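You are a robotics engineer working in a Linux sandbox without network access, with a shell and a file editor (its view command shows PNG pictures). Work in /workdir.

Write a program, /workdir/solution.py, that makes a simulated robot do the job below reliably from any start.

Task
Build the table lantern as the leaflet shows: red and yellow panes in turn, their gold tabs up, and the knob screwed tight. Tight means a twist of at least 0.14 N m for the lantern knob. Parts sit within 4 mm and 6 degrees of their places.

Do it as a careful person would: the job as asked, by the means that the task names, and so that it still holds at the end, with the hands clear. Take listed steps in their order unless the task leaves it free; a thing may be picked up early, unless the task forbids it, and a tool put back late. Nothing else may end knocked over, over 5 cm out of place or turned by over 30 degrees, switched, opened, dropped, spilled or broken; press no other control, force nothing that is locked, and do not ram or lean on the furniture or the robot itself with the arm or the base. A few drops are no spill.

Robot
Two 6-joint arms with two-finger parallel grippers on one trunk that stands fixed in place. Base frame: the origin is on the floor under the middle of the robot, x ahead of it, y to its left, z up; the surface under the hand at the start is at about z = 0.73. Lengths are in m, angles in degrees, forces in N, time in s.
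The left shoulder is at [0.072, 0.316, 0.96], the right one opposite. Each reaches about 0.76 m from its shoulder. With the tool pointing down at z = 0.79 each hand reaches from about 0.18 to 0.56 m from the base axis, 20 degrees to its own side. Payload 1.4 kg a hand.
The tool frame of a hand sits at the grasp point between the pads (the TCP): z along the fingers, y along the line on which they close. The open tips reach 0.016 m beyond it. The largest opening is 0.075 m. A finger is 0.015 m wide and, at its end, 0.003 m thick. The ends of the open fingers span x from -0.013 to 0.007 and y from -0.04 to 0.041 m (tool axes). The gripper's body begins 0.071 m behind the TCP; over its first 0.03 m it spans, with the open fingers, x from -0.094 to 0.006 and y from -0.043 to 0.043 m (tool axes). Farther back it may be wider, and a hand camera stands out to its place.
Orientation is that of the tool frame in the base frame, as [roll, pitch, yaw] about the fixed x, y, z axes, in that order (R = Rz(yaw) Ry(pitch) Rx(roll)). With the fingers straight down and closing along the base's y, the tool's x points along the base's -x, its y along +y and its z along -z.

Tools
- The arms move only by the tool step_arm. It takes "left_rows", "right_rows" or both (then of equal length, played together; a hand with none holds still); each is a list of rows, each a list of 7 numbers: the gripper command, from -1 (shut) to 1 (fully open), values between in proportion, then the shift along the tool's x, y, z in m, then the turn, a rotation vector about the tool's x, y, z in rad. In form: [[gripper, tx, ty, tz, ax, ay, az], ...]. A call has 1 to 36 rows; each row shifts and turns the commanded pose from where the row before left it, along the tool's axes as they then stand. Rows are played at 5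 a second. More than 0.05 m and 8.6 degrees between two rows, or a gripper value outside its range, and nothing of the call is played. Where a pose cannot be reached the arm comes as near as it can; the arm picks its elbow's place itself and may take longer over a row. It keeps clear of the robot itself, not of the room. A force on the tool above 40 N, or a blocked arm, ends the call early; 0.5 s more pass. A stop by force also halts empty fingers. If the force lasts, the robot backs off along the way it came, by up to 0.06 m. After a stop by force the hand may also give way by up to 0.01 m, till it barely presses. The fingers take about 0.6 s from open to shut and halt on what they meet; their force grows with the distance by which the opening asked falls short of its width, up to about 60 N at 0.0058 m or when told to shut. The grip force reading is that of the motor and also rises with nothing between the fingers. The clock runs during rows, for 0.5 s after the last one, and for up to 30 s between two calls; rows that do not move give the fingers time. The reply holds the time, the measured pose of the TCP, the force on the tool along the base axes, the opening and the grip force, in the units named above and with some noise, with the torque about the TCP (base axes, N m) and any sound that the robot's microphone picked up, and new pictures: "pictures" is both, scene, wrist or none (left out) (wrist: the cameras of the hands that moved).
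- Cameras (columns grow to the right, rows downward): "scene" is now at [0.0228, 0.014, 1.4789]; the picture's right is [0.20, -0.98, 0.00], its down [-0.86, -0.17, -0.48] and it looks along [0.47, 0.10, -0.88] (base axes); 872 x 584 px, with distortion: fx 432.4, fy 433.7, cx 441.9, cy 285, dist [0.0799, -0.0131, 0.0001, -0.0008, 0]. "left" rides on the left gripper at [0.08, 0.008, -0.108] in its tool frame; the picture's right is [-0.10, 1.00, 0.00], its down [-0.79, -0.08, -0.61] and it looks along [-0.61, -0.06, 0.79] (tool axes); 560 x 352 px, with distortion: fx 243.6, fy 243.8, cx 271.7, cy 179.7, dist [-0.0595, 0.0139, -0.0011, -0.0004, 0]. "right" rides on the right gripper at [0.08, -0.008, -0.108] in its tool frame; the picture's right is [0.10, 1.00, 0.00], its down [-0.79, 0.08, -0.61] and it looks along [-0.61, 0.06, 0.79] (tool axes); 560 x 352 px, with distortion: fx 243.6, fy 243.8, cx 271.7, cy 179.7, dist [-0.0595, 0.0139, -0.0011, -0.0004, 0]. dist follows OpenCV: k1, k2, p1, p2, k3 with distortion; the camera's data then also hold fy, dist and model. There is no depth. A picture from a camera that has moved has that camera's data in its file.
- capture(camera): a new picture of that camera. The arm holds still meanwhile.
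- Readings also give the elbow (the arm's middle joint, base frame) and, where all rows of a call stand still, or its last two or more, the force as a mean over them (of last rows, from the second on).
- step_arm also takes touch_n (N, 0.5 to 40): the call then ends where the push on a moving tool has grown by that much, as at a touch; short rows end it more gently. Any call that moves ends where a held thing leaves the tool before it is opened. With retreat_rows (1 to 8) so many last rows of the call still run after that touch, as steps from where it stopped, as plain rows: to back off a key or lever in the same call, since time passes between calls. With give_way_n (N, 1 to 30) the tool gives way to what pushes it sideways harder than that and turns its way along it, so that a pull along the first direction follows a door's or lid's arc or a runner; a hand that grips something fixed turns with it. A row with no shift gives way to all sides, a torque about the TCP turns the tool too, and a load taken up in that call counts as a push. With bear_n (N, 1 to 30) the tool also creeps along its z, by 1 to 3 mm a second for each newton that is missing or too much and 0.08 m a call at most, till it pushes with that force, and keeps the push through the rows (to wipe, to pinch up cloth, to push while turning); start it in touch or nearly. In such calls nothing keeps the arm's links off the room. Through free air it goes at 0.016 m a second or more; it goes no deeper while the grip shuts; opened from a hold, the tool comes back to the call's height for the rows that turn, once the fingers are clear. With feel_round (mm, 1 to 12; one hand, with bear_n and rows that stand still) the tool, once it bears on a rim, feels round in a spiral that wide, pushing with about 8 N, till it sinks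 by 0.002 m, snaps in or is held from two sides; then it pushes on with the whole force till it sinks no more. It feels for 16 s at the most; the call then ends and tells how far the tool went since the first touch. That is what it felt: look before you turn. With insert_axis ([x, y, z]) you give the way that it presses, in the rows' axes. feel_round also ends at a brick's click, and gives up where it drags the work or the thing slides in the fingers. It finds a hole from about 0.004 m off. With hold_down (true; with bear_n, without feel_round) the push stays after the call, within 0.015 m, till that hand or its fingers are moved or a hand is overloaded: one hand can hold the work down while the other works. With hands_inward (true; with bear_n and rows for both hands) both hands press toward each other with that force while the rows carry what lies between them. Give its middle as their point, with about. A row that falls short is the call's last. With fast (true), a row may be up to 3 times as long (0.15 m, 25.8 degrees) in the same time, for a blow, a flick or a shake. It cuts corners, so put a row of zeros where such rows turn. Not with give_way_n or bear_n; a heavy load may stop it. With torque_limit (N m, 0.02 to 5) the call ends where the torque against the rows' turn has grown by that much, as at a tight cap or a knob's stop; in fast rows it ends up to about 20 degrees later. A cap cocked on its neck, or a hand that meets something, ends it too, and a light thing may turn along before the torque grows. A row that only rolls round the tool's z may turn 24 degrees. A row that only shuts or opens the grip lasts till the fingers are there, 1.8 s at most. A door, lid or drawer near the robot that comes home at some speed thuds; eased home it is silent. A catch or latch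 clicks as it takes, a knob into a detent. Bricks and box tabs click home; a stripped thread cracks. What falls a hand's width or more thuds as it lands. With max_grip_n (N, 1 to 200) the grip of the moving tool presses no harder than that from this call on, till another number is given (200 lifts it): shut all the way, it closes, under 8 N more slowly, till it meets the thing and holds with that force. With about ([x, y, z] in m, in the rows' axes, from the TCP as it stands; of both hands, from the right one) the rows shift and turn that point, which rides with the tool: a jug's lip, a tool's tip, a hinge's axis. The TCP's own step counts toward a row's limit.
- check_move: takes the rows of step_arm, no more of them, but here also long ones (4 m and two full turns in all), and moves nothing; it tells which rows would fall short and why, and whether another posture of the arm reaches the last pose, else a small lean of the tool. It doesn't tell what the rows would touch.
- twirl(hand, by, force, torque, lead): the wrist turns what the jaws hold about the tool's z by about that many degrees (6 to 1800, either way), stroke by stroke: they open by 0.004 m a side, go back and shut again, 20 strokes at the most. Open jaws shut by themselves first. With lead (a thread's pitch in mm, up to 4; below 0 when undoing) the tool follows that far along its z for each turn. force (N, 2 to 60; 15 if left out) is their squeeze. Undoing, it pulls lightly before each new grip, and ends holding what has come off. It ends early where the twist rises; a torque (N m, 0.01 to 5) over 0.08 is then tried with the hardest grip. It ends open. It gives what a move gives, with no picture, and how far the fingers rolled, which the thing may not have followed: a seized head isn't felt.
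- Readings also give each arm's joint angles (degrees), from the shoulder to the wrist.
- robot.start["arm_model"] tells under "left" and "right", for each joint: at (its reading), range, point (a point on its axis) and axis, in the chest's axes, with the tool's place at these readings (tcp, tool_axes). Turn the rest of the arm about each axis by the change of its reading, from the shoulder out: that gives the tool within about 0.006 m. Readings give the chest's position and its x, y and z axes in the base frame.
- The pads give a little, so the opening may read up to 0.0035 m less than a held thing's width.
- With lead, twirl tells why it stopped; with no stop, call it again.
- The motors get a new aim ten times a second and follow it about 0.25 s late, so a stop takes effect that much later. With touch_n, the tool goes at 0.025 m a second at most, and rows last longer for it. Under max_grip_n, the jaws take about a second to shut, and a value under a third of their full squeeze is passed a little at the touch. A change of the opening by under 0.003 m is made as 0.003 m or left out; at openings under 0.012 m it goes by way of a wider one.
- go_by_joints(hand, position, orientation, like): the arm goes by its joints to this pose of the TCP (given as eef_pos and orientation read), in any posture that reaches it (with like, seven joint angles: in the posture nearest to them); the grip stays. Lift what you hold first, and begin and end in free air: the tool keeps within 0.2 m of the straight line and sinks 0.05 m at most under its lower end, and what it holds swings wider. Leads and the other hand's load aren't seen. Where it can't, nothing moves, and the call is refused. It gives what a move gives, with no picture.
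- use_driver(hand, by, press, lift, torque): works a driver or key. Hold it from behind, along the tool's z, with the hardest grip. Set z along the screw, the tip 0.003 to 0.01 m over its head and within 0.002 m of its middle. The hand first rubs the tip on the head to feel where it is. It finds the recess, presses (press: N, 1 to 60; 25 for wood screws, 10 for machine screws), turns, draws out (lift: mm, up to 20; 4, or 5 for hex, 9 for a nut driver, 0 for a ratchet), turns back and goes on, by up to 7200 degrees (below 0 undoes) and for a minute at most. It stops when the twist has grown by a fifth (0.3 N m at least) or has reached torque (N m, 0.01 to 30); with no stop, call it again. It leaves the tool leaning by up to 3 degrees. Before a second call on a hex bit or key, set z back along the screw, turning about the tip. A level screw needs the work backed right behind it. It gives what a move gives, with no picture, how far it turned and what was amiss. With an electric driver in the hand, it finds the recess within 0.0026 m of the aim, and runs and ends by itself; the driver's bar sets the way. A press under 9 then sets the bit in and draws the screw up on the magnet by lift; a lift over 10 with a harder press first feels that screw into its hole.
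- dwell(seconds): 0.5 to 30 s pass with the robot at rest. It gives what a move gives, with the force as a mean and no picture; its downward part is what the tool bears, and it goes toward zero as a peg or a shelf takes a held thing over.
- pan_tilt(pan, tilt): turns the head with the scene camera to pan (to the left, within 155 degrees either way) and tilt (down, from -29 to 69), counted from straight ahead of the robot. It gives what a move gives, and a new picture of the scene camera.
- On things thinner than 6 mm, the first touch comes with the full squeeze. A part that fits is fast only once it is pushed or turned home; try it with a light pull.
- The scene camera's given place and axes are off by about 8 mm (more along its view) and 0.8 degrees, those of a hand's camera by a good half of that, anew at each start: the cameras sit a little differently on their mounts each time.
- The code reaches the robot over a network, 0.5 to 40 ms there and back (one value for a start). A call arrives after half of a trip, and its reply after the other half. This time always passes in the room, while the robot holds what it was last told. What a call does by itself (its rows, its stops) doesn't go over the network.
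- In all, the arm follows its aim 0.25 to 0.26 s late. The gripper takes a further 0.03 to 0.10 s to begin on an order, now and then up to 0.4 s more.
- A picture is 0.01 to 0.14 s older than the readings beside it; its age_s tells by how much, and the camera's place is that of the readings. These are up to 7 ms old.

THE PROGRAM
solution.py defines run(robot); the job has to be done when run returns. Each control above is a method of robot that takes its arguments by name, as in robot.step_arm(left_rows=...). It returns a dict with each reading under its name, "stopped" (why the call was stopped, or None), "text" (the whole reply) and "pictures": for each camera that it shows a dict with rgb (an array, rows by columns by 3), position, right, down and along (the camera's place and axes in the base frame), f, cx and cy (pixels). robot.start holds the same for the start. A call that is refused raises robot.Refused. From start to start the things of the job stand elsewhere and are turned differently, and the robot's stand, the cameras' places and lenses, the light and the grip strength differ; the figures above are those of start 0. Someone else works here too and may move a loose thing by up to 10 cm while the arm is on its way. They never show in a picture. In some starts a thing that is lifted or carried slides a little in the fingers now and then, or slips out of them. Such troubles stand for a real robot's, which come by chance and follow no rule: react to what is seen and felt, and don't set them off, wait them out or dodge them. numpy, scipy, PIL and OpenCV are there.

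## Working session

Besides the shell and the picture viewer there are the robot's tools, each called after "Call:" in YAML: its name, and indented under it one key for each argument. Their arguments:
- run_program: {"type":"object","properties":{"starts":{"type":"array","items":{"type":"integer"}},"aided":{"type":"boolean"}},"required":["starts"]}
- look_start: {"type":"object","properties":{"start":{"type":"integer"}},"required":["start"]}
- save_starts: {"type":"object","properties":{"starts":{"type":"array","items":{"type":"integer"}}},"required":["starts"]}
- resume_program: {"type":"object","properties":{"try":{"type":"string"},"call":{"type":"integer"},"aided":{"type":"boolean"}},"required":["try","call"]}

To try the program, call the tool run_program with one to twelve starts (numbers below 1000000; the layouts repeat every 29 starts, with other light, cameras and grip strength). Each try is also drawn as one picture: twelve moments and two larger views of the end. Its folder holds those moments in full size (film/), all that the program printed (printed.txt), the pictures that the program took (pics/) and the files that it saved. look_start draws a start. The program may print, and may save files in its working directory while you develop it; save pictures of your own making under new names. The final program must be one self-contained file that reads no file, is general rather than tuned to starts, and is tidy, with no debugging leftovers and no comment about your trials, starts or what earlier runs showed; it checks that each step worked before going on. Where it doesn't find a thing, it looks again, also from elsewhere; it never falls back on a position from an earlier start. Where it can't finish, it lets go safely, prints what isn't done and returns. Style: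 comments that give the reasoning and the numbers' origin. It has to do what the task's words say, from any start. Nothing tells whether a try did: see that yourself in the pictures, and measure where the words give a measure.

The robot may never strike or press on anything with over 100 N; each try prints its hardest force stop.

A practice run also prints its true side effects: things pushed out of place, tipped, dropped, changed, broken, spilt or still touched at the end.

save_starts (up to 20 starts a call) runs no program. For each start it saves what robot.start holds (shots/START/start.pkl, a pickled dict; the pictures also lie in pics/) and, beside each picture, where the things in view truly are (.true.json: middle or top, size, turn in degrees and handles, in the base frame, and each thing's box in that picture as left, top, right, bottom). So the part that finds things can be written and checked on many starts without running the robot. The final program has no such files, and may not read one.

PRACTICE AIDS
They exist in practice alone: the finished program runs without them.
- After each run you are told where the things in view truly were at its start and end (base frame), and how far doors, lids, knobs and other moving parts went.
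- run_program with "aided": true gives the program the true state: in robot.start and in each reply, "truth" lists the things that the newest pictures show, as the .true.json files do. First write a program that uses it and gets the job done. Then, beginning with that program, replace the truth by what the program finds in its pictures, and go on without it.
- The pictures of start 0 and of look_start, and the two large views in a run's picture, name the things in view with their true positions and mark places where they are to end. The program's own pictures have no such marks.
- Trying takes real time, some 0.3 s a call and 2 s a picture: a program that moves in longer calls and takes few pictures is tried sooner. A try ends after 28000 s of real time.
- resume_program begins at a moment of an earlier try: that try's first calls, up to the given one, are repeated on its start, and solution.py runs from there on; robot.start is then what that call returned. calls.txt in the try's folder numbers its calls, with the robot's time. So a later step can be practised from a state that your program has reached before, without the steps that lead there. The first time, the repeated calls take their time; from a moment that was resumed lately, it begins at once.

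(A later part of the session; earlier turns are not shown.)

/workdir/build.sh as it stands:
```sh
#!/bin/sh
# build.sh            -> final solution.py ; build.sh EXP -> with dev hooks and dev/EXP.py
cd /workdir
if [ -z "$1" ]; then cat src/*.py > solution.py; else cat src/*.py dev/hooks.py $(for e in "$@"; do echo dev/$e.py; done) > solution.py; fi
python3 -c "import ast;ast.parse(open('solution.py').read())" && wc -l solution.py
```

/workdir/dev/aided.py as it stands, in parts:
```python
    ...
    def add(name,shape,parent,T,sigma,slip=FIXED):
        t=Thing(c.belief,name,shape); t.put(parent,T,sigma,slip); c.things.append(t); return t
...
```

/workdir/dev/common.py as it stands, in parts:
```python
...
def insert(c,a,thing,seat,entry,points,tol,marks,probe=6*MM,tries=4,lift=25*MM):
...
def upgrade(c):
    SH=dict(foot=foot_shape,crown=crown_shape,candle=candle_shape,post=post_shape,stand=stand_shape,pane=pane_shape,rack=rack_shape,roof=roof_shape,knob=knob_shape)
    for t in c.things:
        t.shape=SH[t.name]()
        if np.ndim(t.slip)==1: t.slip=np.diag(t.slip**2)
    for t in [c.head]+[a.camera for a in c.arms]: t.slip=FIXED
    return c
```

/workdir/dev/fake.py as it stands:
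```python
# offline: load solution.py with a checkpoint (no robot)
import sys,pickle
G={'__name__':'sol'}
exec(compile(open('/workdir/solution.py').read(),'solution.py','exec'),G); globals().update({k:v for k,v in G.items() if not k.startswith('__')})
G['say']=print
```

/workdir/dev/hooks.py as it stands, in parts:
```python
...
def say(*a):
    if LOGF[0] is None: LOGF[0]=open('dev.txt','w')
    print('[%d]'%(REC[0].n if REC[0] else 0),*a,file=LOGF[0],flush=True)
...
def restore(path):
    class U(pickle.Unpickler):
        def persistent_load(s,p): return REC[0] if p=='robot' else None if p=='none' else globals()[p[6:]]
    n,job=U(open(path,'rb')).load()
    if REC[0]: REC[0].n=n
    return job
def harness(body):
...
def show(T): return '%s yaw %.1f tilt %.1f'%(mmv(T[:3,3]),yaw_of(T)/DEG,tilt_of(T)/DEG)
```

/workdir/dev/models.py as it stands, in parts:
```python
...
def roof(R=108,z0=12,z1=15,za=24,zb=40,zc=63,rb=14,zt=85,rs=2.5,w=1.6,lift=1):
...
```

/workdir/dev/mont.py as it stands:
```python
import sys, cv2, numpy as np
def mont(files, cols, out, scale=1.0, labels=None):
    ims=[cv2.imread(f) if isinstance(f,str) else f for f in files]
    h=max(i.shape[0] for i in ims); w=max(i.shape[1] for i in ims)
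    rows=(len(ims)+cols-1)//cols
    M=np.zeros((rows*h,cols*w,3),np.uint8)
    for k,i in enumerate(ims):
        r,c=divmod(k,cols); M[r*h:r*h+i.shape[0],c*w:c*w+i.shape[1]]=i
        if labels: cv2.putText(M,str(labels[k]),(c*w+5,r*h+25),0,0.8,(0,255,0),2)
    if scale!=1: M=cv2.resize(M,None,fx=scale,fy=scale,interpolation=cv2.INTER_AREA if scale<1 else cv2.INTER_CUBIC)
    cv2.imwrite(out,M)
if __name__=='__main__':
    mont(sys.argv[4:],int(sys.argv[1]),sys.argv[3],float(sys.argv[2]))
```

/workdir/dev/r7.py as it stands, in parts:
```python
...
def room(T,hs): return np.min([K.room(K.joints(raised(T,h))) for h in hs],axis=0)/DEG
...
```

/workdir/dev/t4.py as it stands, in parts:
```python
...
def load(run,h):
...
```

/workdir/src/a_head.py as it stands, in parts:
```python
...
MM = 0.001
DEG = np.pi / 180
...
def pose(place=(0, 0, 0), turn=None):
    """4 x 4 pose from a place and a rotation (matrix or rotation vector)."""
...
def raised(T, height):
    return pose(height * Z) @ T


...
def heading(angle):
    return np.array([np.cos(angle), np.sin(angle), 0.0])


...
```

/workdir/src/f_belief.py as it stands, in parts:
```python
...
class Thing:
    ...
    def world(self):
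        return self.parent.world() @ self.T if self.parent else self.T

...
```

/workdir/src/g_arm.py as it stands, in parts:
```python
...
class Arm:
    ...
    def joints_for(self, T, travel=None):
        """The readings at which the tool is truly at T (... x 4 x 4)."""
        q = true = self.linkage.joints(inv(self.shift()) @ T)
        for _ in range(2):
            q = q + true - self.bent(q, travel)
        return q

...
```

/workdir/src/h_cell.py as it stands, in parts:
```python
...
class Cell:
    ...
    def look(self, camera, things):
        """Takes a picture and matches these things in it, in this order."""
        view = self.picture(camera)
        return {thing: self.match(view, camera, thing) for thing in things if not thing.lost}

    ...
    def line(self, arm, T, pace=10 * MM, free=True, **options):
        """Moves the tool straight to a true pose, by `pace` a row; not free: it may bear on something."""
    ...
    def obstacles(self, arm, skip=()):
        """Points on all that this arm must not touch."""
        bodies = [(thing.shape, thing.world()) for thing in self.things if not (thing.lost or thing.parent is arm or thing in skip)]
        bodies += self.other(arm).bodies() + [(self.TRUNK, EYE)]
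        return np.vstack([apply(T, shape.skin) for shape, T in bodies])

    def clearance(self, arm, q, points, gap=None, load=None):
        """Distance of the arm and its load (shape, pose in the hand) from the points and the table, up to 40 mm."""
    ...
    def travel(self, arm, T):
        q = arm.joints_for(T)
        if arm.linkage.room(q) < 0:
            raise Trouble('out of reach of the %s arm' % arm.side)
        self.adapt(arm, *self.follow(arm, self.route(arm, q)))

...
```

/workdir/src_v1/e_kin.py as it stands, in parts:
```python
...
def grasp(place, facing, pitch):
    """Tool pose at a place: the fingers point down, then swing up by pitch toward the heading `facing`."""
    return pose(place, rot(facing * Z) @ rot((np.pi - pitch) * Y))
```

View /workdir/view/a.png

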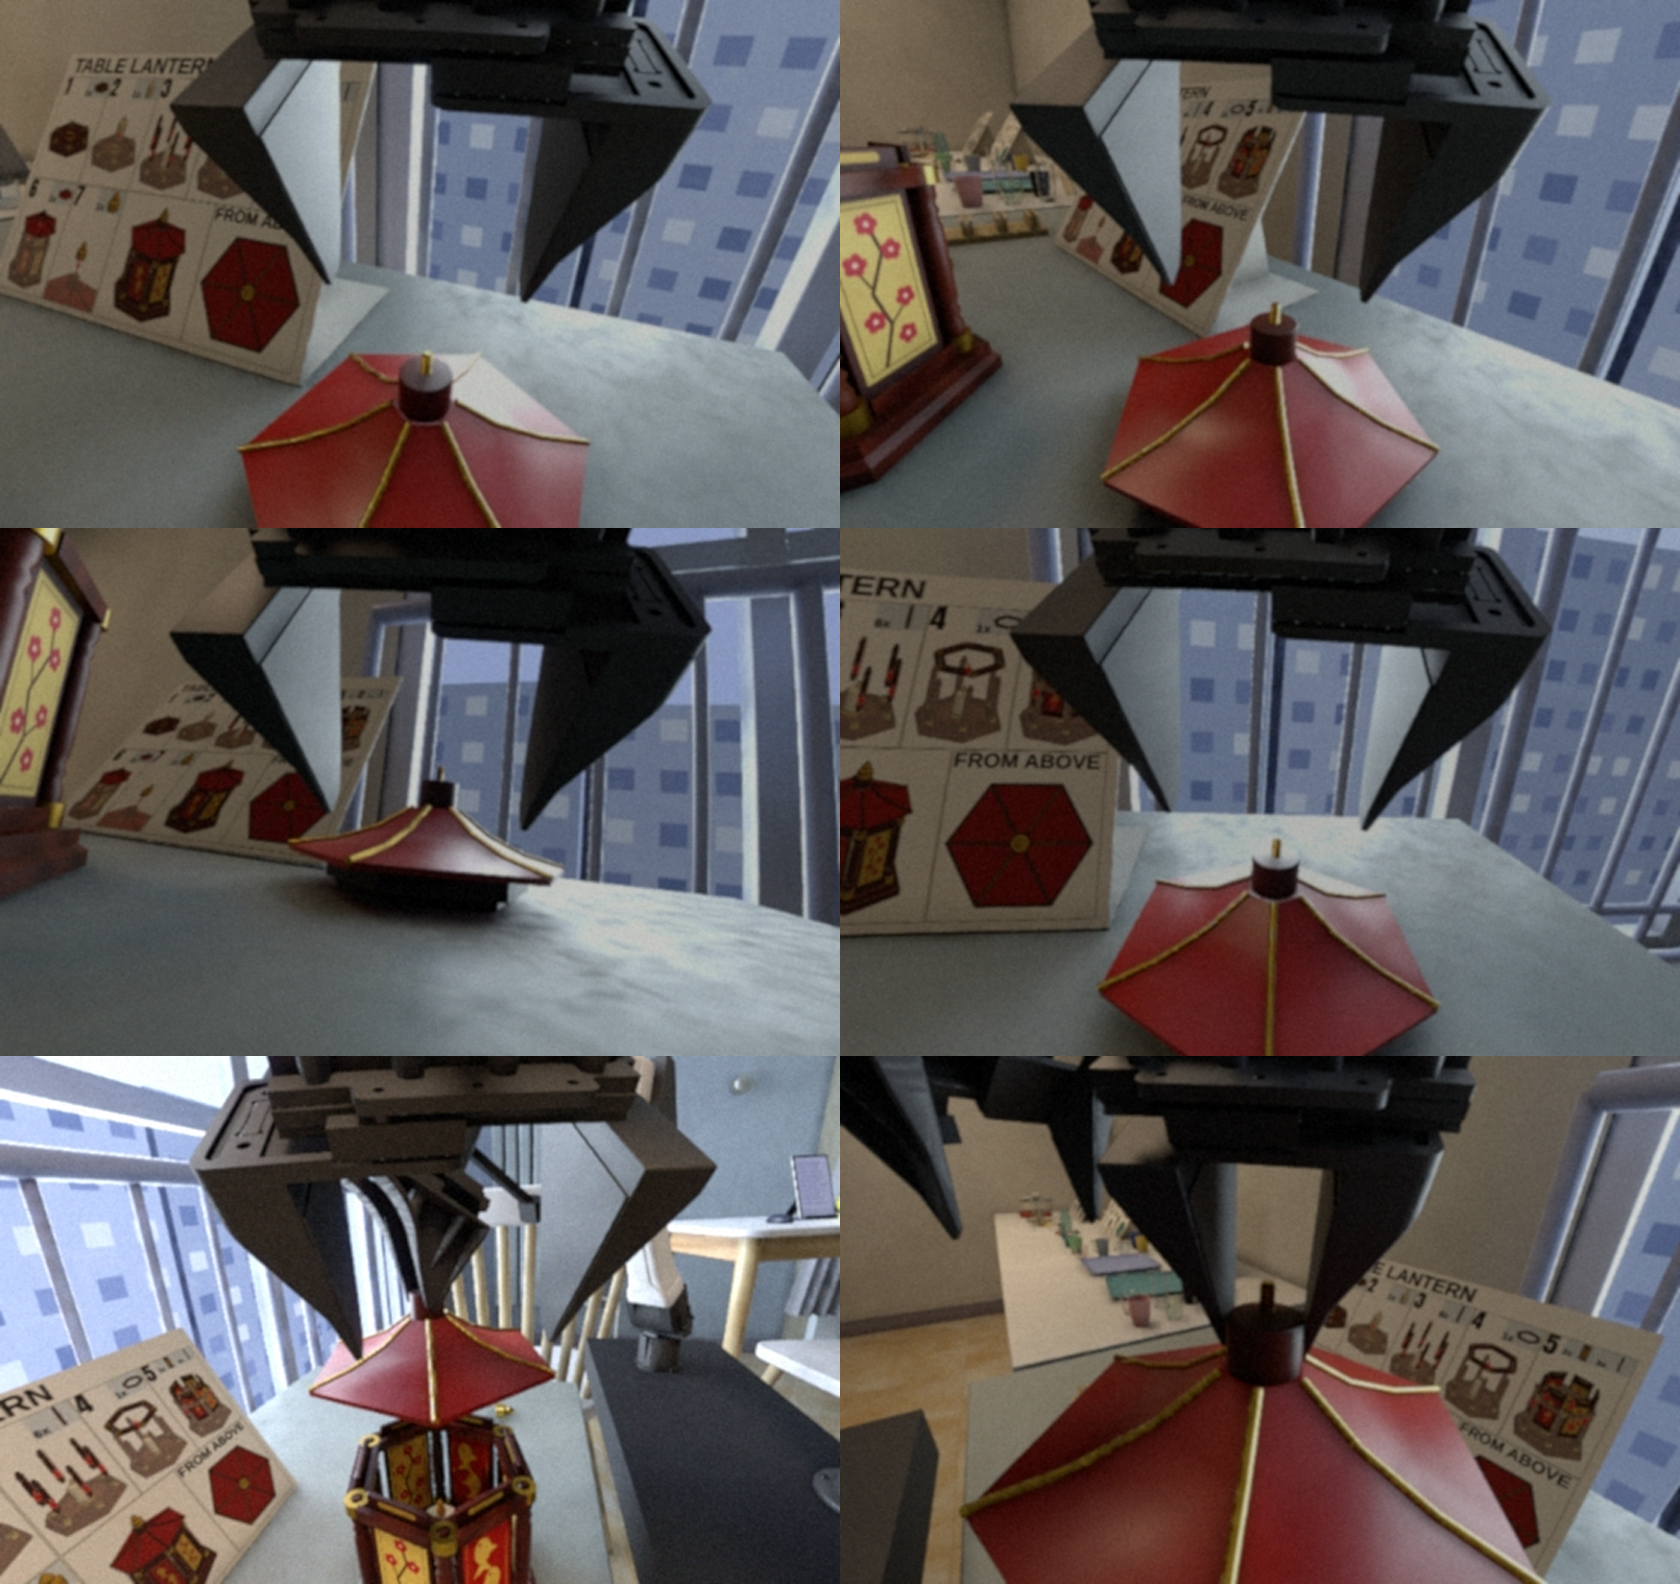

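```bash
cd /workdir && python3 - <<'E'
import sys; sys.path.insert(0,'dev')
from mont import mont
import cv2,numpy as np
P='runs/014_start27/pics/'
def cr(f,x0,y0,x1,y1,s,g=0.55):
    i=cv2.imread(P+f+'.png')[::-1,::-1][y0:y1,x0:x1]
    return cv2.resize((255*(i/255)**g).astype('uint8'),None,fx=s,fy=s,interpolation=cv2.INTER_CUBIC)
mont([cr('523_right',180,140,390,280,4),cr('539_left',190,150,400,350,3,0.8),cr('513_right',0,0,560,352,1.5,.8),cr('515_right',0,0,560,352,1.5,.8)],2,'view/a.png')
E
```

```text
(no output)
```

View /workdir/view/a.png

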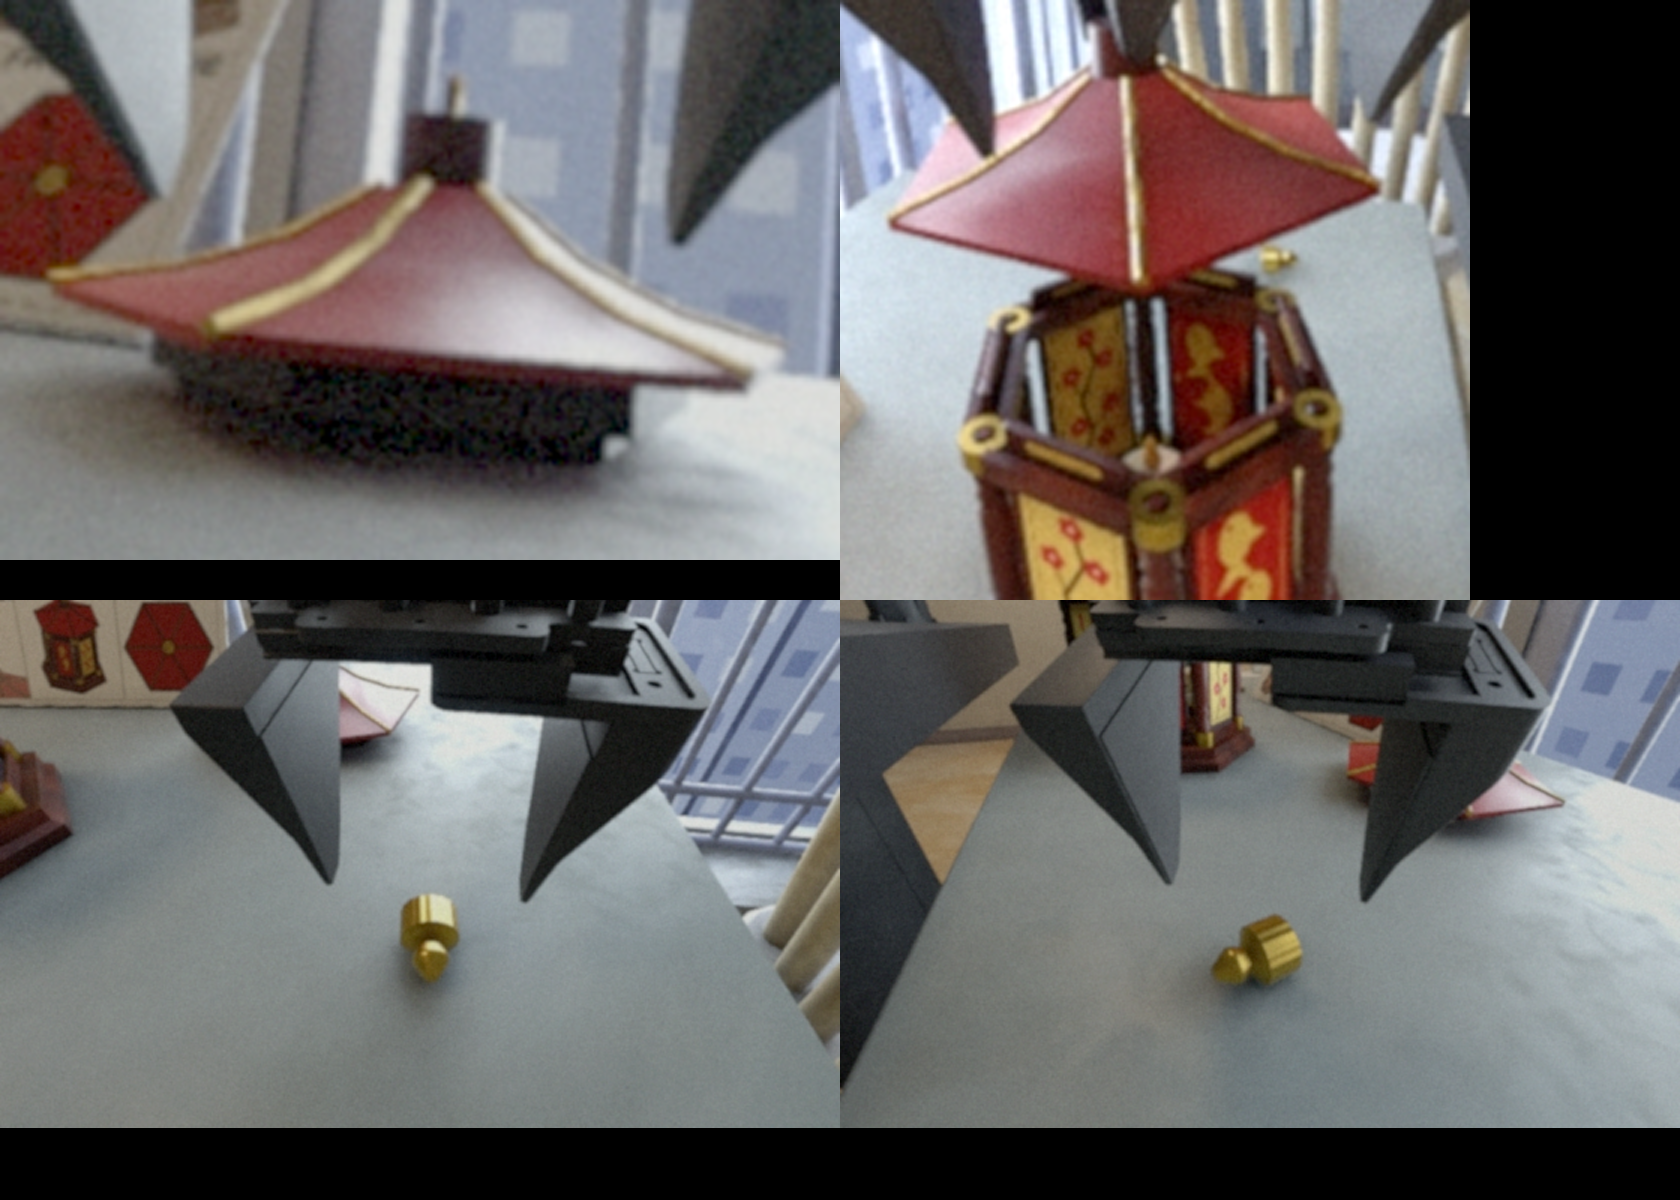

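```bash
cd /workdir && cat > dev/e8.py <<'E'
def spy(c,arm,target,cands):
    points=c.obstacles(arm); out=[]
    for facing,distance,dip in cands:
        sight=np.cos(dip*DEG)*heading(facing*DEG)-np.sin(dip*DEG)*Z
        T=grasp(target-distance*sight,facing*DEG,(72-dip)*DEG)@pose(-arm.mount[:3,3])
        q=arm.joints_for(T)
        if arm.linkage.room(q)>3*DEG and c.clearance(arm,q,points,0.075)>30*MM: out.append((T,(facing,distance,dip)))
    return out
def body(robot):
    c=upgrade(restore('/workdir/runs/014_start27/cp_over.pkl')); L,R=c.arms; a=R
    c.travel(a,raised(a.world(),0.09)); say(show(c.roof.world()))
    tg=c.roof.world()[:3,3]+0.02*Z
    for dips in [(-25,-20),(-10,-5),(0,5)]:
        o=spy(c,L,tg,[(f,d,p) for p in dips for d in (0.3,0.33,0.36,0.4) for f in (-70,-60,-80,-50,-90,-40)]); say([x[1] for x in o])
        if o:
            c.travel(L,o[0][0]); c.look(L.camera,[c.crown,c.roof])
    T=a.world(); P=c.roof.world()[:3,3]+0.07*Z
    for ang in (20,35):
        c.line(a,pose(P)@pose(turn=ang*DEG*X)@pose(-P)@T); c.look(L.camera,[c.crown,c.roof]); c.look(c.head,[c.roof])
run=harness(body)
E
./build.sh aided common e8
```

```text
1345 solution.py
```

Call:
resume_program:
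  try: "014_start27"
  call: 486
  aided: true

```text
start 27: the program ran to its end; ended at 869 s after 0 calls; force stops 0; side effects: ln roof is still touched; picture: runs/015_start27/film.png
truly, at the start (base frame, m): lantern foot middle [0.399, 0.136, 0.75], turned -92.0 degrees; battery candle middle [0.544, 0.077, 0.777], turned 3.0 degrees; lantern post middle [0.305, 0.367, 0.82], turned -163.0 degrees; lantern post middle [0.358, 0.383, 0.82], turned -163.0 degrees; lantern post middle [0.41, 0.4, 0.82], turned -163.0 degrees; lantern post middle [0.321, 0.315, 0.82], turned -163.0 degrees; lantern post middle [0.374, 0.332, 0.82], turned -163.0 degrees; lantern post middle [0.426, 0.348, 0.82], turned -163.0 degrees; fish pane middle [0.336, 0.507, 0.82], turned -94.0 degrees; blossom pane middle [0.384, 0.504, 0.82], turned -94.0 degrees; fish pane middle [0.483, 0.497, 0.82], turned -94.0 degrees; blossom pane middle [0.436, 0.5, 0.82], turned -94.0 degrees; fish pane middle [0.533, 0.494, 0.82], turned -94.0 degrees; blossom pane middle [0.583, 0.491, 0.82], turned -94.0 degrees; crown frame middle [0.34, -0.144, 0.736], turned -71.0 degrees; lantern roof middle [0.583, -0.159, 0.779], turned -6.0 degrees
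truly, at the end (base frame, m): lantern foot middle [0.351, 0.059, 0.75], turned -72.0 degrees; battery candle middle [0.352, 0.059, 0.803], turned -88.0 degrees; lantern post middle [0.434, 0.041, 0.827], turned 79.0 degrees; lantern post middle [0.325, 0.14, 0.827], turned 120.0 degrees; lantern post middle [0.377, -0.022, 0.827], turned -133.0 degrees; lantern post middle [0.294, -0.005, 0.827], turned 154.0 degrees; lantern post middle [0.268, 0.076, 0.827], turned 168.0 degrees; fish pane middle [0.421, 0.083, 0.832], turned 108.0 degrees; fish pane middle [0.334, -0.013, 0.832], turned 168.0 degrees; blossom pane middle [0.281, 0.037, 0.832], turned 108.0 degrees; fish pane middle [0.298, 0.109, 0.832], turned -132.0 degrees; blossom pane middle [0.405, 0.008, 0.832], turned -132.0 degrees; crown frame middle [0.351, 0.058, 0.891], turned -72.0 degrees; lantern roof middle [0.35, 0.06, 1.031], turned 48.0 degrees; lantern knob middle [0.321, -0.304, 0.744], turned -151.0 degrees; post holder middle [0.366, 0.357, 0.746], turned -73.0 degrees
Traceback (most recent call last):
  File "solution.py", line 1247, in run
    try: body(REC[0])
         ~~~~^^^^^^^^
  File "solution.py", line 1336, in body
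    c.travel(a,raised(a.world(),0.09)); say(show(c.roof.world()))
    ~~~~~~~~^^^^^^^^^^^^^^^^^^^^^^^^^^
  File "solution.py", line 1095, in travel
    raise Trouble('out of reach of the %s arm' % arm.side)
<run_path>.Trouble: out of reach of the right arm
```

```bash
cd /workdir && python3 - <<'E'
exec(open('dev/fake.py').read())
c=upgrade(restore('/workdir/runs/014_start27/cp_over.pkl')); L,R=c.arms; a=R
for h in (0,0.02,0.04,0.06): print(h,a.linkage.room(a.joints_for(raised(a.world(),h)))/DEG)
T=a.world(); P=c.roof.world()[:3,3]+0.07*Z
for ang in (15,25,35): print(ang,[a.linkage.room(a.joints_for(raised(pose(P)@pose(turn=ang*DEG*X)@pose(-P)@T,h)))/DEG for h in (0,.04,.06)])
tg=c.roof.world()[:3,3]+0.04*Z
for dips in [(-25,-20),(-10,-5),(0,5)]:
    o=spy(c,L,tg,[(f,d,p) for p in dips for d in (0.27,0.3,0.33,0.36,0.4) for f in (-70,-60,-80,-50,-90,-40)]); print([x[1] for x in o])
E
```

```text
0 12.909400171630407
0.02 9.258068544315202
0.04 1.7708100093971917
0.06 -6.221810182610696
15 [np.float64(21.517958970653442), np.float64(16.96262070136715), np.float64(14.081906589847508)]
25 [np.float64(26.086930702089614), np.float64(22.343937157019145), np.float64(20.163980927728815)]
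35 [np.float64(30.209866404691656), np.float64(26.97483154711706), np.float64(25.15277895418527)]
[]
[(-70, 0.27, -10), (-60, 0.27, -10), (-50, 0.27, -10), (-40, 0.27, -10), (-50, 0.3, -10), (-70, 0.27, -5), (-60, 0.27, -5), (-80, 0.27, -5), (-50, 0.27, -5), (-40, 0.27, -5), (-70, 0.3, -5), (-50, 0.3, -5), (-40, 0.3, -5)]
[(-80, 0.27, 0), (-70, 0.3, 0), (-40, 0.3, 0), (-40, 0.33, 0), (-70, 0.27, 5), (-80, 0.27, 5), (-70, 0.3, 5), (-40, 0.33, 5), (-40, 0.36, 5)]
```

```bash
cd /workdir && python3 - <<'E'
s=open('dev/e8.py').read()
s=s[:s.index('def body')]+'''def body(robot):
    c=upgrade(restore('/workdir/runs/014_start27/cp_over.pkl')); L,R=c.arms; a=R
    c.line(a,raised(a.world(),0.015)); say(show(c.roof.world()))
    tg=c.roof.world()[:3,3]+0.025*Z
    o=spy(c,L,tg,[(f,d,p) for p in (-10,-5,0) for d in (0.27,0.3) for f in (-70,-60,-80,-50,-90,-40)])
    c.travel(L,o[0][0]); c.look(L.camera,[c.crown,c.roof])
    T=a.world(); P=c.roof.world()[:3,3]+0.07*Z
    for ang in (15,35):
        c.line(a,raised(pose(P)@pose(turn=ang*DEG*X)@pose(-P)@T,ang/35*0.03)); c.look(L.camera,[c.crown,c.roof]); c.look(c.head,[c.roof])
run=harness(body)
'''
open('dev/e8.py','w').write(s)
E
./build.sh aided common e8
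```

```text
1343 solution.py
```

Call:
resume_program:
  try: "014_start27"
  call: 486
  aided: true

```text
start 27: the program ran to its end; ended at 881 s after 9 calls; force stops 0; side effects: ln roof is still touched; picture: runs/016_start27/film.png
truly, at the start (base frame, m): lantern foot middle [0.399, 0.136, 0.75], turned -92.0 degrees; battery candle middle [0.544, 0.077, 0.777], turned 3.0 degrees; lantern post middle [0.305, 0.367, 0.82], turned -163.0 degrees; lantern post middle [0.358, 0.383, 0.82], turned -163.0 degrees; lantern post middle [0.41, 0.4, 0.82], turned -163.0 degrees; lantern post middle [0.321, 0.315, 0.82], turned -163.0 degrees; lantern post middle [0.374, 0.332, 0.82], turned -163.0 degrees; lantern post middle [0.426, 0.348, 0.82], turned -163.0 degrees; fish pane middle [0.336, 0.507, 0.82], turned -94.0 degrees; blossom pane middle [0.384, 0.504, 0.82], turned -94.0 degrees; fish pane middle [0.483, 0.497, 0.82], turned -94.0 degrees; blossom pane middle [0.436, 0.5, 0.82], turned -94.0 degrees; fish pane middle [0.533, 0.494, 0.82], turned -94.0 degrees; blossom pane middle [0.583, 0.491, 0.82], turned -94.0 degrees; crown frame middle [0.34, -0.144, 0.736], turned -71.0 degrees; lantern roof middle [0.583, -0.159, 0.779], turned -6.0 degrees
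truly, at the end (base frame, m): lantern foot middle [0.351, 0.059, 0.75], turned -72.0 degrees; battery candle middle [0.352, 0.059, 0.803], turned -88.0 degrees; lantern post middle [0.325, 0.14, 0.827], turned 120.0 degrees; lantern post middle [0.377, -0.022, 0.827], turned -133.0 degrees; lantern post middle [0.294, -0.005, 0.827], turned 154.0 degrees; lantern post middle [0.268, 0.076, 0.827], turned 168.0 degrees; blossom pane middle [0.365, 0.131, 0.832], turned 168.0 degrees; fish pane middle [0.334, -0.013, 0.832], turned 168.0 degrees; blossom pane middle [0.281, 0.037, 0.832], turned 108.0 degrees; fish pane middle [0.298, 0.109, 0.832], turned -132.0 degrees; blossom pane middle [0.405, 0.008, 0.832], turned -132.0 degrees; crown frame middle [0.351, 0.058, 0.891], turned -72.0 degrees; lantern roof middle [0.352, 0.075, 1.078], turned 42.0 degrees; lantern knob middle [0.321, -0.304, 0.744], turned -151.0 degrees; post holder middle [0.366, 0.357, 0.746], turned -73.0 degrees
```

```bash
cd /workdir && cut -c1-200 runs/016_start27/dev.txt; python3 - <<'E'
import sys,glob; sys.path.insert(0,'dev')
from mont import mont
import cv2,numpy as np
F=sorted(glob.glob('runs/016_start27/pics/*left.png'))[-3:]; print(F)
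def cr(f,x0,y0,x1,y1,s,g=0.6):
    i=cv2.imread(f)[::-1,::-1][y0:y1,x0:x1]
    return cv2.resize((255*(i/255)**g).astype('uint8'),None,fx=s,fy=s,interpolation=cv2.INTER_CUBIC)
mont([cr(f,140,130,420,352,3) for f in F],2,'view/a.png')
E
```

```text
[487] [351.9  61.8 998.9] yaw 47.8 tilt 1.4
[489]    see left roof True share 0.50 len 844 b -0.17 step [ 1.   0.1  2.8 -0.2 -0.4  0.1] sd [1.2 0.8 1.1 0.3 0.3 0.3]
[491]    see left roof True share 0.66 len 544 b -0.44 step [-1.3  0.6 -1.7  0.   0.4  0.1] sd [0.9 1.1 1.  0.2 0.2 0.3]
[492]    see scene roof True share 0.65 len 1100 b 0.11 step [-0.2  0.2  0.  -0.1  0.1 -0.1] sd [0.6 0.6 0.6 0.2 0.2 0.2]
[494]    see left roof True share 0.88 len 682 b -0.42 step [-1.1 -0.4 -1.6 -0.1  0.4 -0.2] sd [1.  1.1 1.  0.2 0.2 0.2]
[495]    see scene roof True share 0.69 len 1238 b -0.12 step [ 0.3 -2.2 -0.9 -1.9  0.2  0.2] sd [0.4 0.5 0.6 0.1 0.2 0.2]
[495] END real 20 s, cpu 3 s
['runs/016_start27/pics/548_left.png', 'runs/016_start27/pics/550_left.png', 'runs/016_start27/pics/553_left.png']
```

View /workdir/view/a.png

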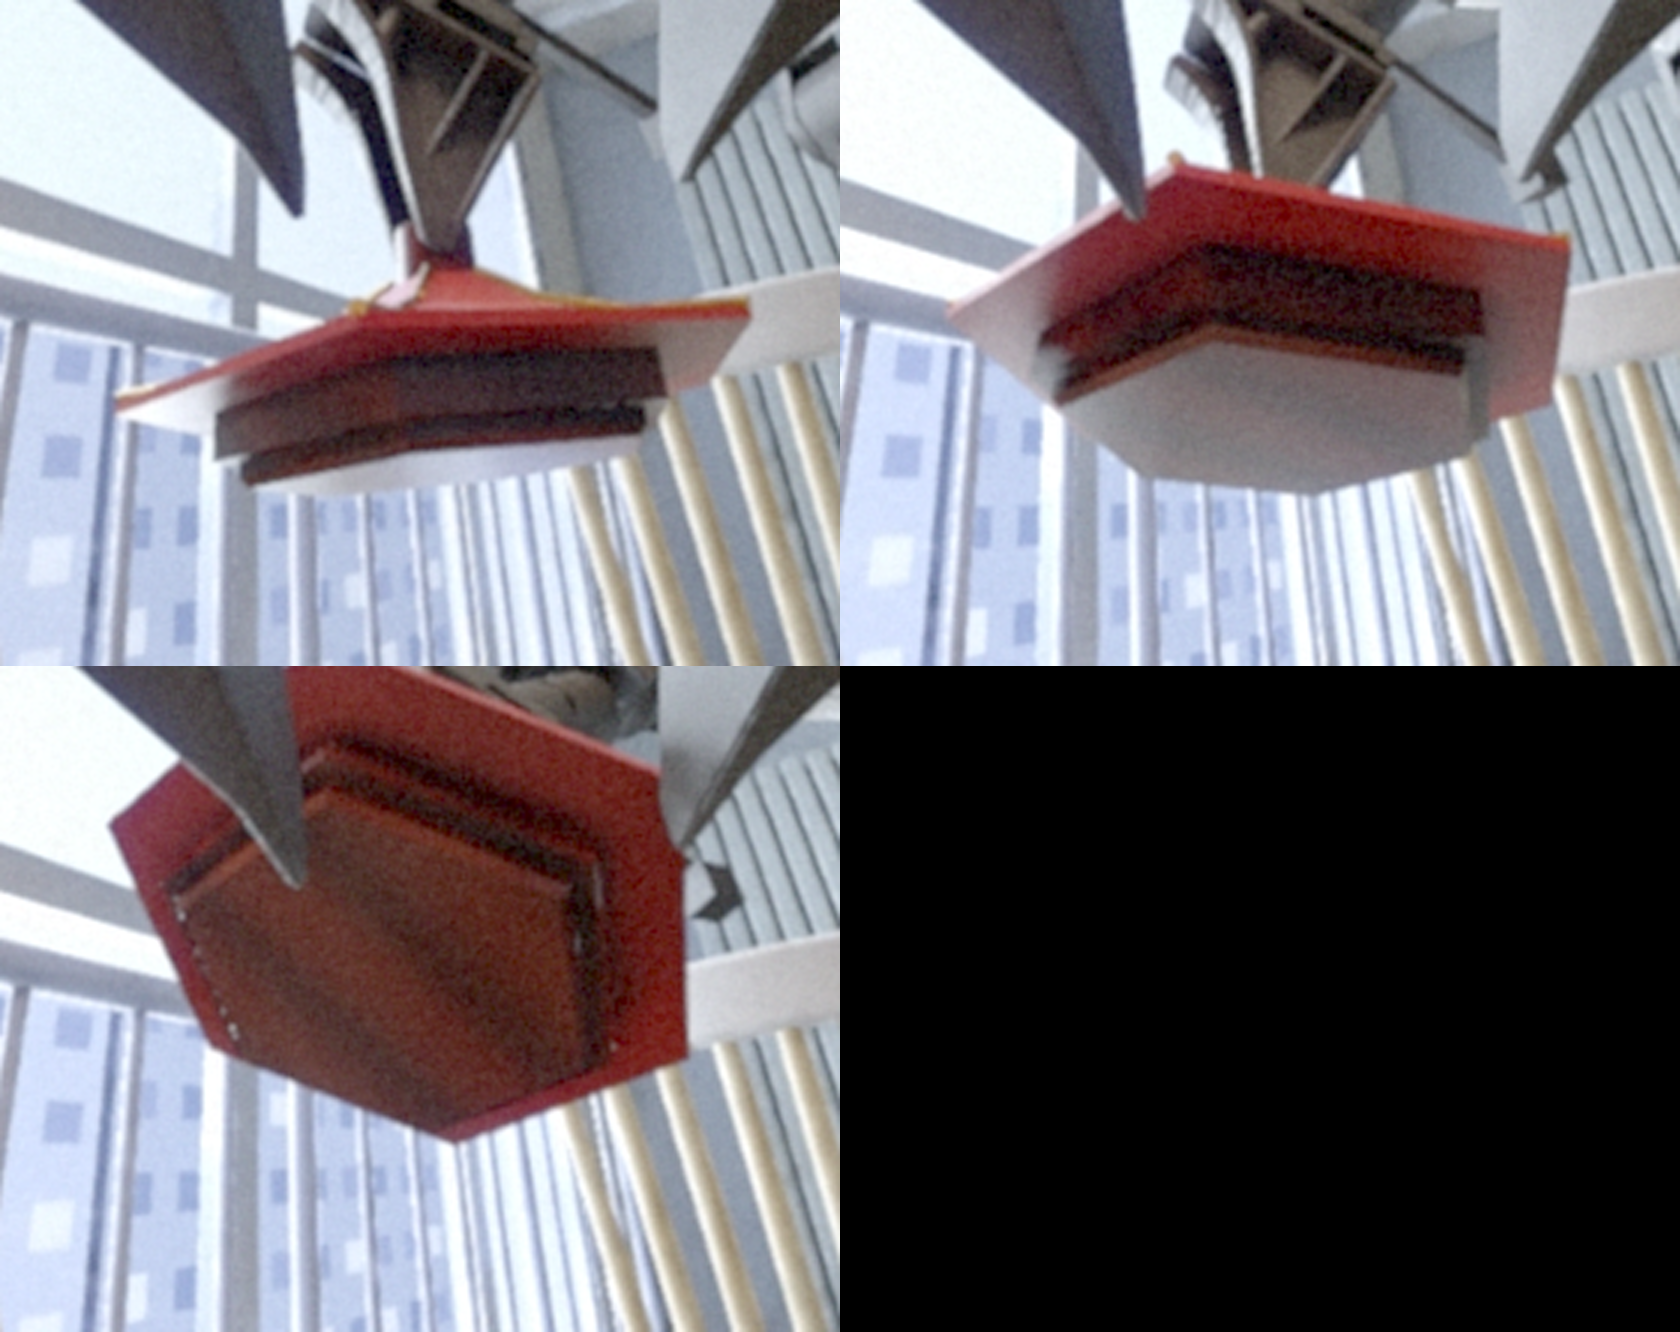

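```bash
cd /workdir && cat dev/shapefit.py && sed -n 40,70p dev/models.py
```

```text
# offline tools: overlay, simple per-picture fit
import sys,pickle,glob
for f in ['a_head','b_shape','d_view']: exec(open(f'/workdir/src/{f}.py').read())
np.set_printoptions(precision=4,suppress=True,linewidth=170)
def overlay(view,items,box=None,s=4,gamma=0.7,flip=False,hiders=()):
    img=(255*view.rgb**gamma).astype('uint8')[...,::-1]
    x0,y0,x1,y1=box or (0,0,view.width,view.height)
    x0=max(x0,0);y0=max(y0,0)
    img=cv2.resize(img[y0:y1,x0:x1],None,fx=s,fy=s,interpolation=cv2.INTER_CUBIC)
    for i,(sh,T) in enumerate(items):
        p,t=visible_edges(view,sh,T,[(a,b,-0.0003) for j,(a,b) in enumerate(items) if j!=i]+list(hiders))
        for u in (view.project(apply(T,p))-[x0,y0]+0.5)*s-0.5:
            cv2.circle(img,(int(round(u[0]*8)),int(round(u[1]*8))),8 if s>2 else 4,(0,255,0) if i%2==0 else (255,255,0),-1,cv2.LINE_AA,3)
    return img[::-1,::-1].copy() if flip else img
def search(view,items,sig,hiders=(),rng=np.random.default_rng(0),n=3000):
    """camera pose error search. items: (shape,T_cam). returns left-multiplied correction"""
    P=[];N=[]
    for sh,T in items:
        p,t=visible_edges(view,sh,T,list(hiders)); u,nn,l=edge_pixels(view,T,p,t)
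        P.append(apply(T,p));N.append(nn)
    P=np.vstack(P);N=np.vstack(N)
    if len(P)<30: return None
    k=rng.permutation(len(P))[:300];P=P[k];N=N[k]
    xs=rng.normal(size=(n,6))*sig
    for reach,keep in [(9,100),(9,60),(5,40),(5,30),(3,20),(3,20),(1,10),(1,10)]:
        Q=P[None]+xs[:,None,:3]+np.cross(xs[:,None,3:],P[None])
        sc=view.edge_score(view.project(Q),N[None],reach).mean(1)-0.003*((xs/sig)**2).sum(1)
        el=xs[np.argsort(-sc)[:keep]]
        xs=el[rng.integers(keep,size=1000)]+0.6*(el[rng.integers(keep,size=1000)]-el[rng.integers(keep,size=1000)])
        xs[:keep]=el
    return pose(el[0,:3],el[0,3:]),sc.max()
def measure(view,sh,T,hiders,reach):
    p,t=visible_edges(view,sh,T,hiders)
    if len(p)==0: return p,np.zeros((0,2)),np.zeros((0,2)),np.zeros(0),np.zeros(0)
    u,n,l=edge_pixels(view,T,p,t); d,w=view.nearest_edges(u,n,reach)
    return p,u,n,d,w*np.minimum(l/2.5,1)
def refine(view,items,hiders=(),reaches=(3,3,2,2,1.5,1.5)):
    D=EYE
    for reach in reaches:
        H=np.diag([1/0.01**2]*3+[1/0.05**2]*3);g=np.zeros(6);good=0;tot=0
        for sh,T in items:
            p,u,n,d,w=measure(view,sh,D@T,list(hiders),reach)
            P=apply(D@T,p)
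            J=np.stack([((view.project(apply(pose(e[:3],e[3:]),P))-u)*n).sum(1)/1e-5 for e in np.eye(6)*1e-5],1)
            tot+=len(w); good+=((np.abs(d)<0.7)&(w>0.2)).sum()
            w=w/(1+(d/(0.25*reach))**2)
            H+=J.T@(J*w[:,None]); g+=J.T@(w*d)
        x=np.linalg.solve(H,g); D=pose(x[:3],x[3:])@D
    return D,good,tot,H
def pictures(run):
    log=pickle.load(open(f'/workdir/runs/{run}/log.pkl','rb'))
    return log,[(i,c,p,r) for i,(n,kw,r) in enumerate(log) for c,p in r.get('pictures',{}).items()]
def truth(log):
    T={}
    for n,kw,r in log:
        for t in r.get('truth') or []:
            T[(t['name'],tuple(t['centre']))]=pose([*t['centre'][:2],t['foot_top_z'][0]],[0,0,t['yaw']*DEG])
    return T
def vis_idx(view,shape,T,hiders):
    eye=inv(T)[:3,3]; P,t=shape.edges(eye); seen=apply(T,P)
    keep=(seen[:,2]>0.03)&view.inside(view.project(seen))
    for o,pl,m in [(shape,T,-0.3*MM)]+hiders:
        b=inv(pl); keep&=~o.hides(apply(b@T,P),b[:3,3],m)
    return keep,P,t,eye
def dark_mask(view):
    """crude gripper mask for offline work"""
    pts=np.array([[195,138],[212,138],[200,262],[262,266],[262,298],[325,300],[325,150],[342,150],[450,272],[400,352],[120,352],[60,272]],float)
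    if view.cam=='left': pts[:,0]=543-pts[:,0]
    m=np.zeros((view.height,view.width),'uint8'); cv2.fillPoly(m,[pts.astype(int)],1)
    return cv2.dilate(m,np.ones((21,21),'uint8'))>0
def fit_shape(make,par,free,obs,reaches=(3,2,2,1.5,1.5,1.5),fixpose=False,sig=3.0):
    """obs: list of [view,T_cam_obj]; refines poses and the free parameters"""
    par={k:v+1.234e-4 for k,v in par.items()}; par0=dict(par)
    for reach in reaches:
        sh=make(**par); shp=[make(**{**par,k:par[k]+1e-5}) for k in free]; nf=len(free)
        S=np.eye(nf)/sig**2; b=np.array([par0[k]-par[k] for k in free])/sig**2; st=[]; q=[]
        for o in obs:
            v,T=o[:2]; keep,P,t,eye=vis_idx(v,sh,T,o[2] if len(o)>2 else [])
            if getattr(v,'mask',None) is not None:
                u=np.clip(v.project(apply(T,P)).astype(int),0,[v.width-1,v.height-1]); keep&=~v.mask[u[:,1],u[:,0]]
            u,n,l=edge_pixels(v,T,P[keep],t[keep]); d,w=v.nearest_edges(u,n,reach)
            q.append(((np.abs(d)<0.6)&(w>0.2)).mean())
            w=w*np.minimum(l/2.5,1)/(1+(d/(0.25*reach))**2)
            C=apply(T,P[keep])
            Jp=np.stack([((v.project(apply(pose(e[:3],e[3:]),C))-u)*n).sum(1)/1e-5 for e in np.eye(6)*1e-5],1)
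            Js=np.stack([((v.project(apply(T,s2.edges(eye)[0][keep]))-u)*n).sum(1)/1e-5 if len(s2.edges(eye)[0])==len(P) else 0*d for s2 in shp],1) if nf else np.zeros((len(d),0))
            A=Jp.T@(Jp*w[:,None])+np.diag([1/0.003**2]*3+[1/0.02**2]*3)*(1e8 if fixpose else 1); B=Jp.T@(Js*w[:,None]); g=Jp.T@(w*d)
            S+=Js.T@(Js*w[:,None])-B.T@np.linalg.solve(A,B); b+=Js.T@(w*d)-B.T@np.linalg.solve(A,g); st.append((A,B,g))
        x=np.linalg.solve(S,b) if nf else np.zeros(0)
        for k,dx in zip(free,x): par[k]+=dx
        for o,(A,B,g) in zip(obs,st):
            y=np.linalg.solve(A,g-B@x); o[1]=pose(y[:3],y[3:])@o[1]
    print({k:round(float(v),2) for k,v in par.items()},np.round(q,2)[:20])
    return par
def rectify(view,T,x0,x1,y0,y1,z=0,s=10,gamma=0.7,grid=5):
    xs=np.arange(x0*s,x1*s)/s; ys=np.arange(y1*s,y0*s,-1)/s
    G=np.stack(np.broadcast_arrays(xs[None],ys[:,None],z),-1)*MM
    img=cv2.remap(view.rgb,view.project(apply(T,G)).astype(np.float32),None,cv2.INTER_CUBIC)
    img=np.ascontiguousarray((255*np.clip(img,0,1)**gamma).astype('uint8')[...,::-1])
    for x in range(int(np.ceil(x0/grid))*grid,int(x1),grid):
        for y in range(int(np.ceil(y0/grid))*grid,int(y1)+1,grid):
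            cv2.circle(img,(int((x-x0)*s),int((y1-y)*s)),1,(0,255,0),-1)
        if x%(2*grid)==0: cv2.putText(img,str(x),(int((x-x0)*s)-8,12),0,0.4,(255,255,0),1)
    for y in range(int(np.ceil(y0/2/grid))*2*grid,int(y1),2*grid): cv2.putText(img,str(y),(0,int((y1-y)*s)+4),0,0.4,(255,255,0),1)
    return img
def getview(p,c):
    v=View(p); v.cam=c; v.mask=dark_mask(v) if c!='scene' else None; return v
    s.lathe([(r*MM,0),(r*MM,h*MM),(rn*MM,zn*MM)]); s.circle(r*MM,0); s.circle(r*MM,h*MM)
    s.lathe([(rn*MM,zn*MM),(rf*MM,zf*MM),(rt*MM,zt*MM)]); s.circle(rf*MM,zf*MM);  s.circle(rt*MM,zt*MM)
    return s
def post(rp=4.6,r=8,zs=128,zt=141,zb=13):
    s=Shape()
    s.lathe([(rp*MM,0),(rp*MM,zb*MM)]); s.lathe([(rp*MM,zs*MM),(rp*MM,zt*MM)]); s.circle(rp*MM-.0005,zt*MM); s.circle(r*MM,zs*MM); s.circle(r*MM,zb*MM)
    for a,b in [(zb,23),(42,99),(118,zs)]: s.lathe([(r*MM,a*MM),(r*MM,b*MM)])
    s.solid(np.vstack([np.c_[polygon(7*MM,8),np.full(8,z*MM)] for z in (zb,zs)]))
    return s
def stand(L=160,W=100,h=18,rc=11,hc=33,px=55,py=54,rp=4.6,r=8,zs=128,zt=141):
    s=Shape(); s.prism(rectangle(L*MM,W*MM),0,h*MM)
    for i in (-1,0,1):
        for j in (-.5,.5):
            at=pose([i*px*MM,j*py*MM,0]); s.lathe([(rc*MM,h*MM),(rc*MM,hc*MM)],at); s.circle(rc*MM,hc*MM,at)
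            at=at@pose([0,0,.02]); s.lathe([(rp*MM,zs*MM),(rp*MM,zt*MM)],at); s.circle(rp*MM-.0005,zt*MM,at); s.circle(r*MM,zs*MM,at)
            for a,b in [(13,23),(42,99),(118,zs)]: s.lathe([(r*MM,a*MM),(r*MM,b*MM)],at)
            s.solid(np.vstack([np.c_[polygon(7*MM,8),np.full(8,z*MM)] for z in (13,zs)]),at)
    return s
def pane(W=60,t=4,H=153,tw=40,tz=143,th=8,pz=120,pw=52,pb=8):
    s=Shape(); s.prism(rectangle(W*MM,t*MM),0,H*MM)
    for y in (-t/2,t/2):
        f=lambda x,z: np.array([x,y*1.1,z])*MM
        for z in (tz-th/2,tz+th/2): s.line(f(-tw/2+3,z),f(tw/2-3,z))
        for sg in (-1,1): s.line(f(sg*tw/2,tz-1.3),f(sg*tw/2,tz+1.3)); s.line(f(sg*pw/2,20),f(sg*pw/2,pz))
        s.line(f(-pw/2,pz),f(pw/2,pz))
    return s
def rack(L=290,W=90,h=14,w=76,a=3,b=7,hw=34,p=50):
    s=Shape(); s.prism(rectangle(W*MM,L*MM),0,h*MM)
    for i in range(6):
        for sg in (-1,1): s.prism(rectangle(w*MM,(b-a)*MM),h*MM,hw*MM,pose([0,((i-2.5)*p+sg*(a+b)/2)*MM,0]))
    return s
```

```bash
cd /workdir && python3 - <<'E'
import pickle
log=pickle.load(open('runs/014_start27/log.pkl','rb'))
seen=set()
for n,kw,r in log:
    for t in r.get('truth') or []:
        if t['name'] not in seen: seen.add(t['name']); print(t)
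E
```

```text
{'name': 'lantern foot', 'centre': [0.351, 0.059, 0.75], 'size': [0.224, 0.194, 0.04], 'yaw': -72.0, 'tilt': 0, 'foot_top_z': [0.73, 0.77]}
{'name': 'battery candle', 'centre': [0.352, 0.059, 0.803], 'size': [0.038, 0.038, 0.094], 'yaw': -88.0, 'tilt': 0, 'foot_top_z': [0.756, 0.85]}
{'name': 'lantern post', 'centre': [0.434, 0.041, 0.827], 'size': [0.016, 0.016, 0.141], 'yaw': 79.0, 'tilt': 0, 'foot_top_z': [0.757, 0.898]}
{'name': 'fish pane', 'centre': [0.421, 0.083, 0.832], 'size': [0.06, 0.005, 0.153], 'yaw': 108.0, 'tilt': 0, 'foot_top_z': [0.756, 0.909]}
{'name': 'blossom pane', 'centre': [0.365, 0.131, 0.832], 'size': [0.06, 0.005, 0.153], 'yaw': 168.0, 'tilt': 0, 'foot_top_z': [0.756, 0.909]}
{'name': 'crown frame', 'centre': [0.351, 0.058, 0.891], 'size': [0.192, 0.169, 0.012], 'yaw': -72.0, 'tilt': 0, 'foot_top_z': [0.885, 0.897]}
{'name': 'lantern roof', 'centre': [0.583, -0.159, 0.779], 'size': [0.216, 0.187, 0.099], 'yaw': -6.0, 'tilt': 0, 'foot_top_z': [0.73, 0.829]}
```

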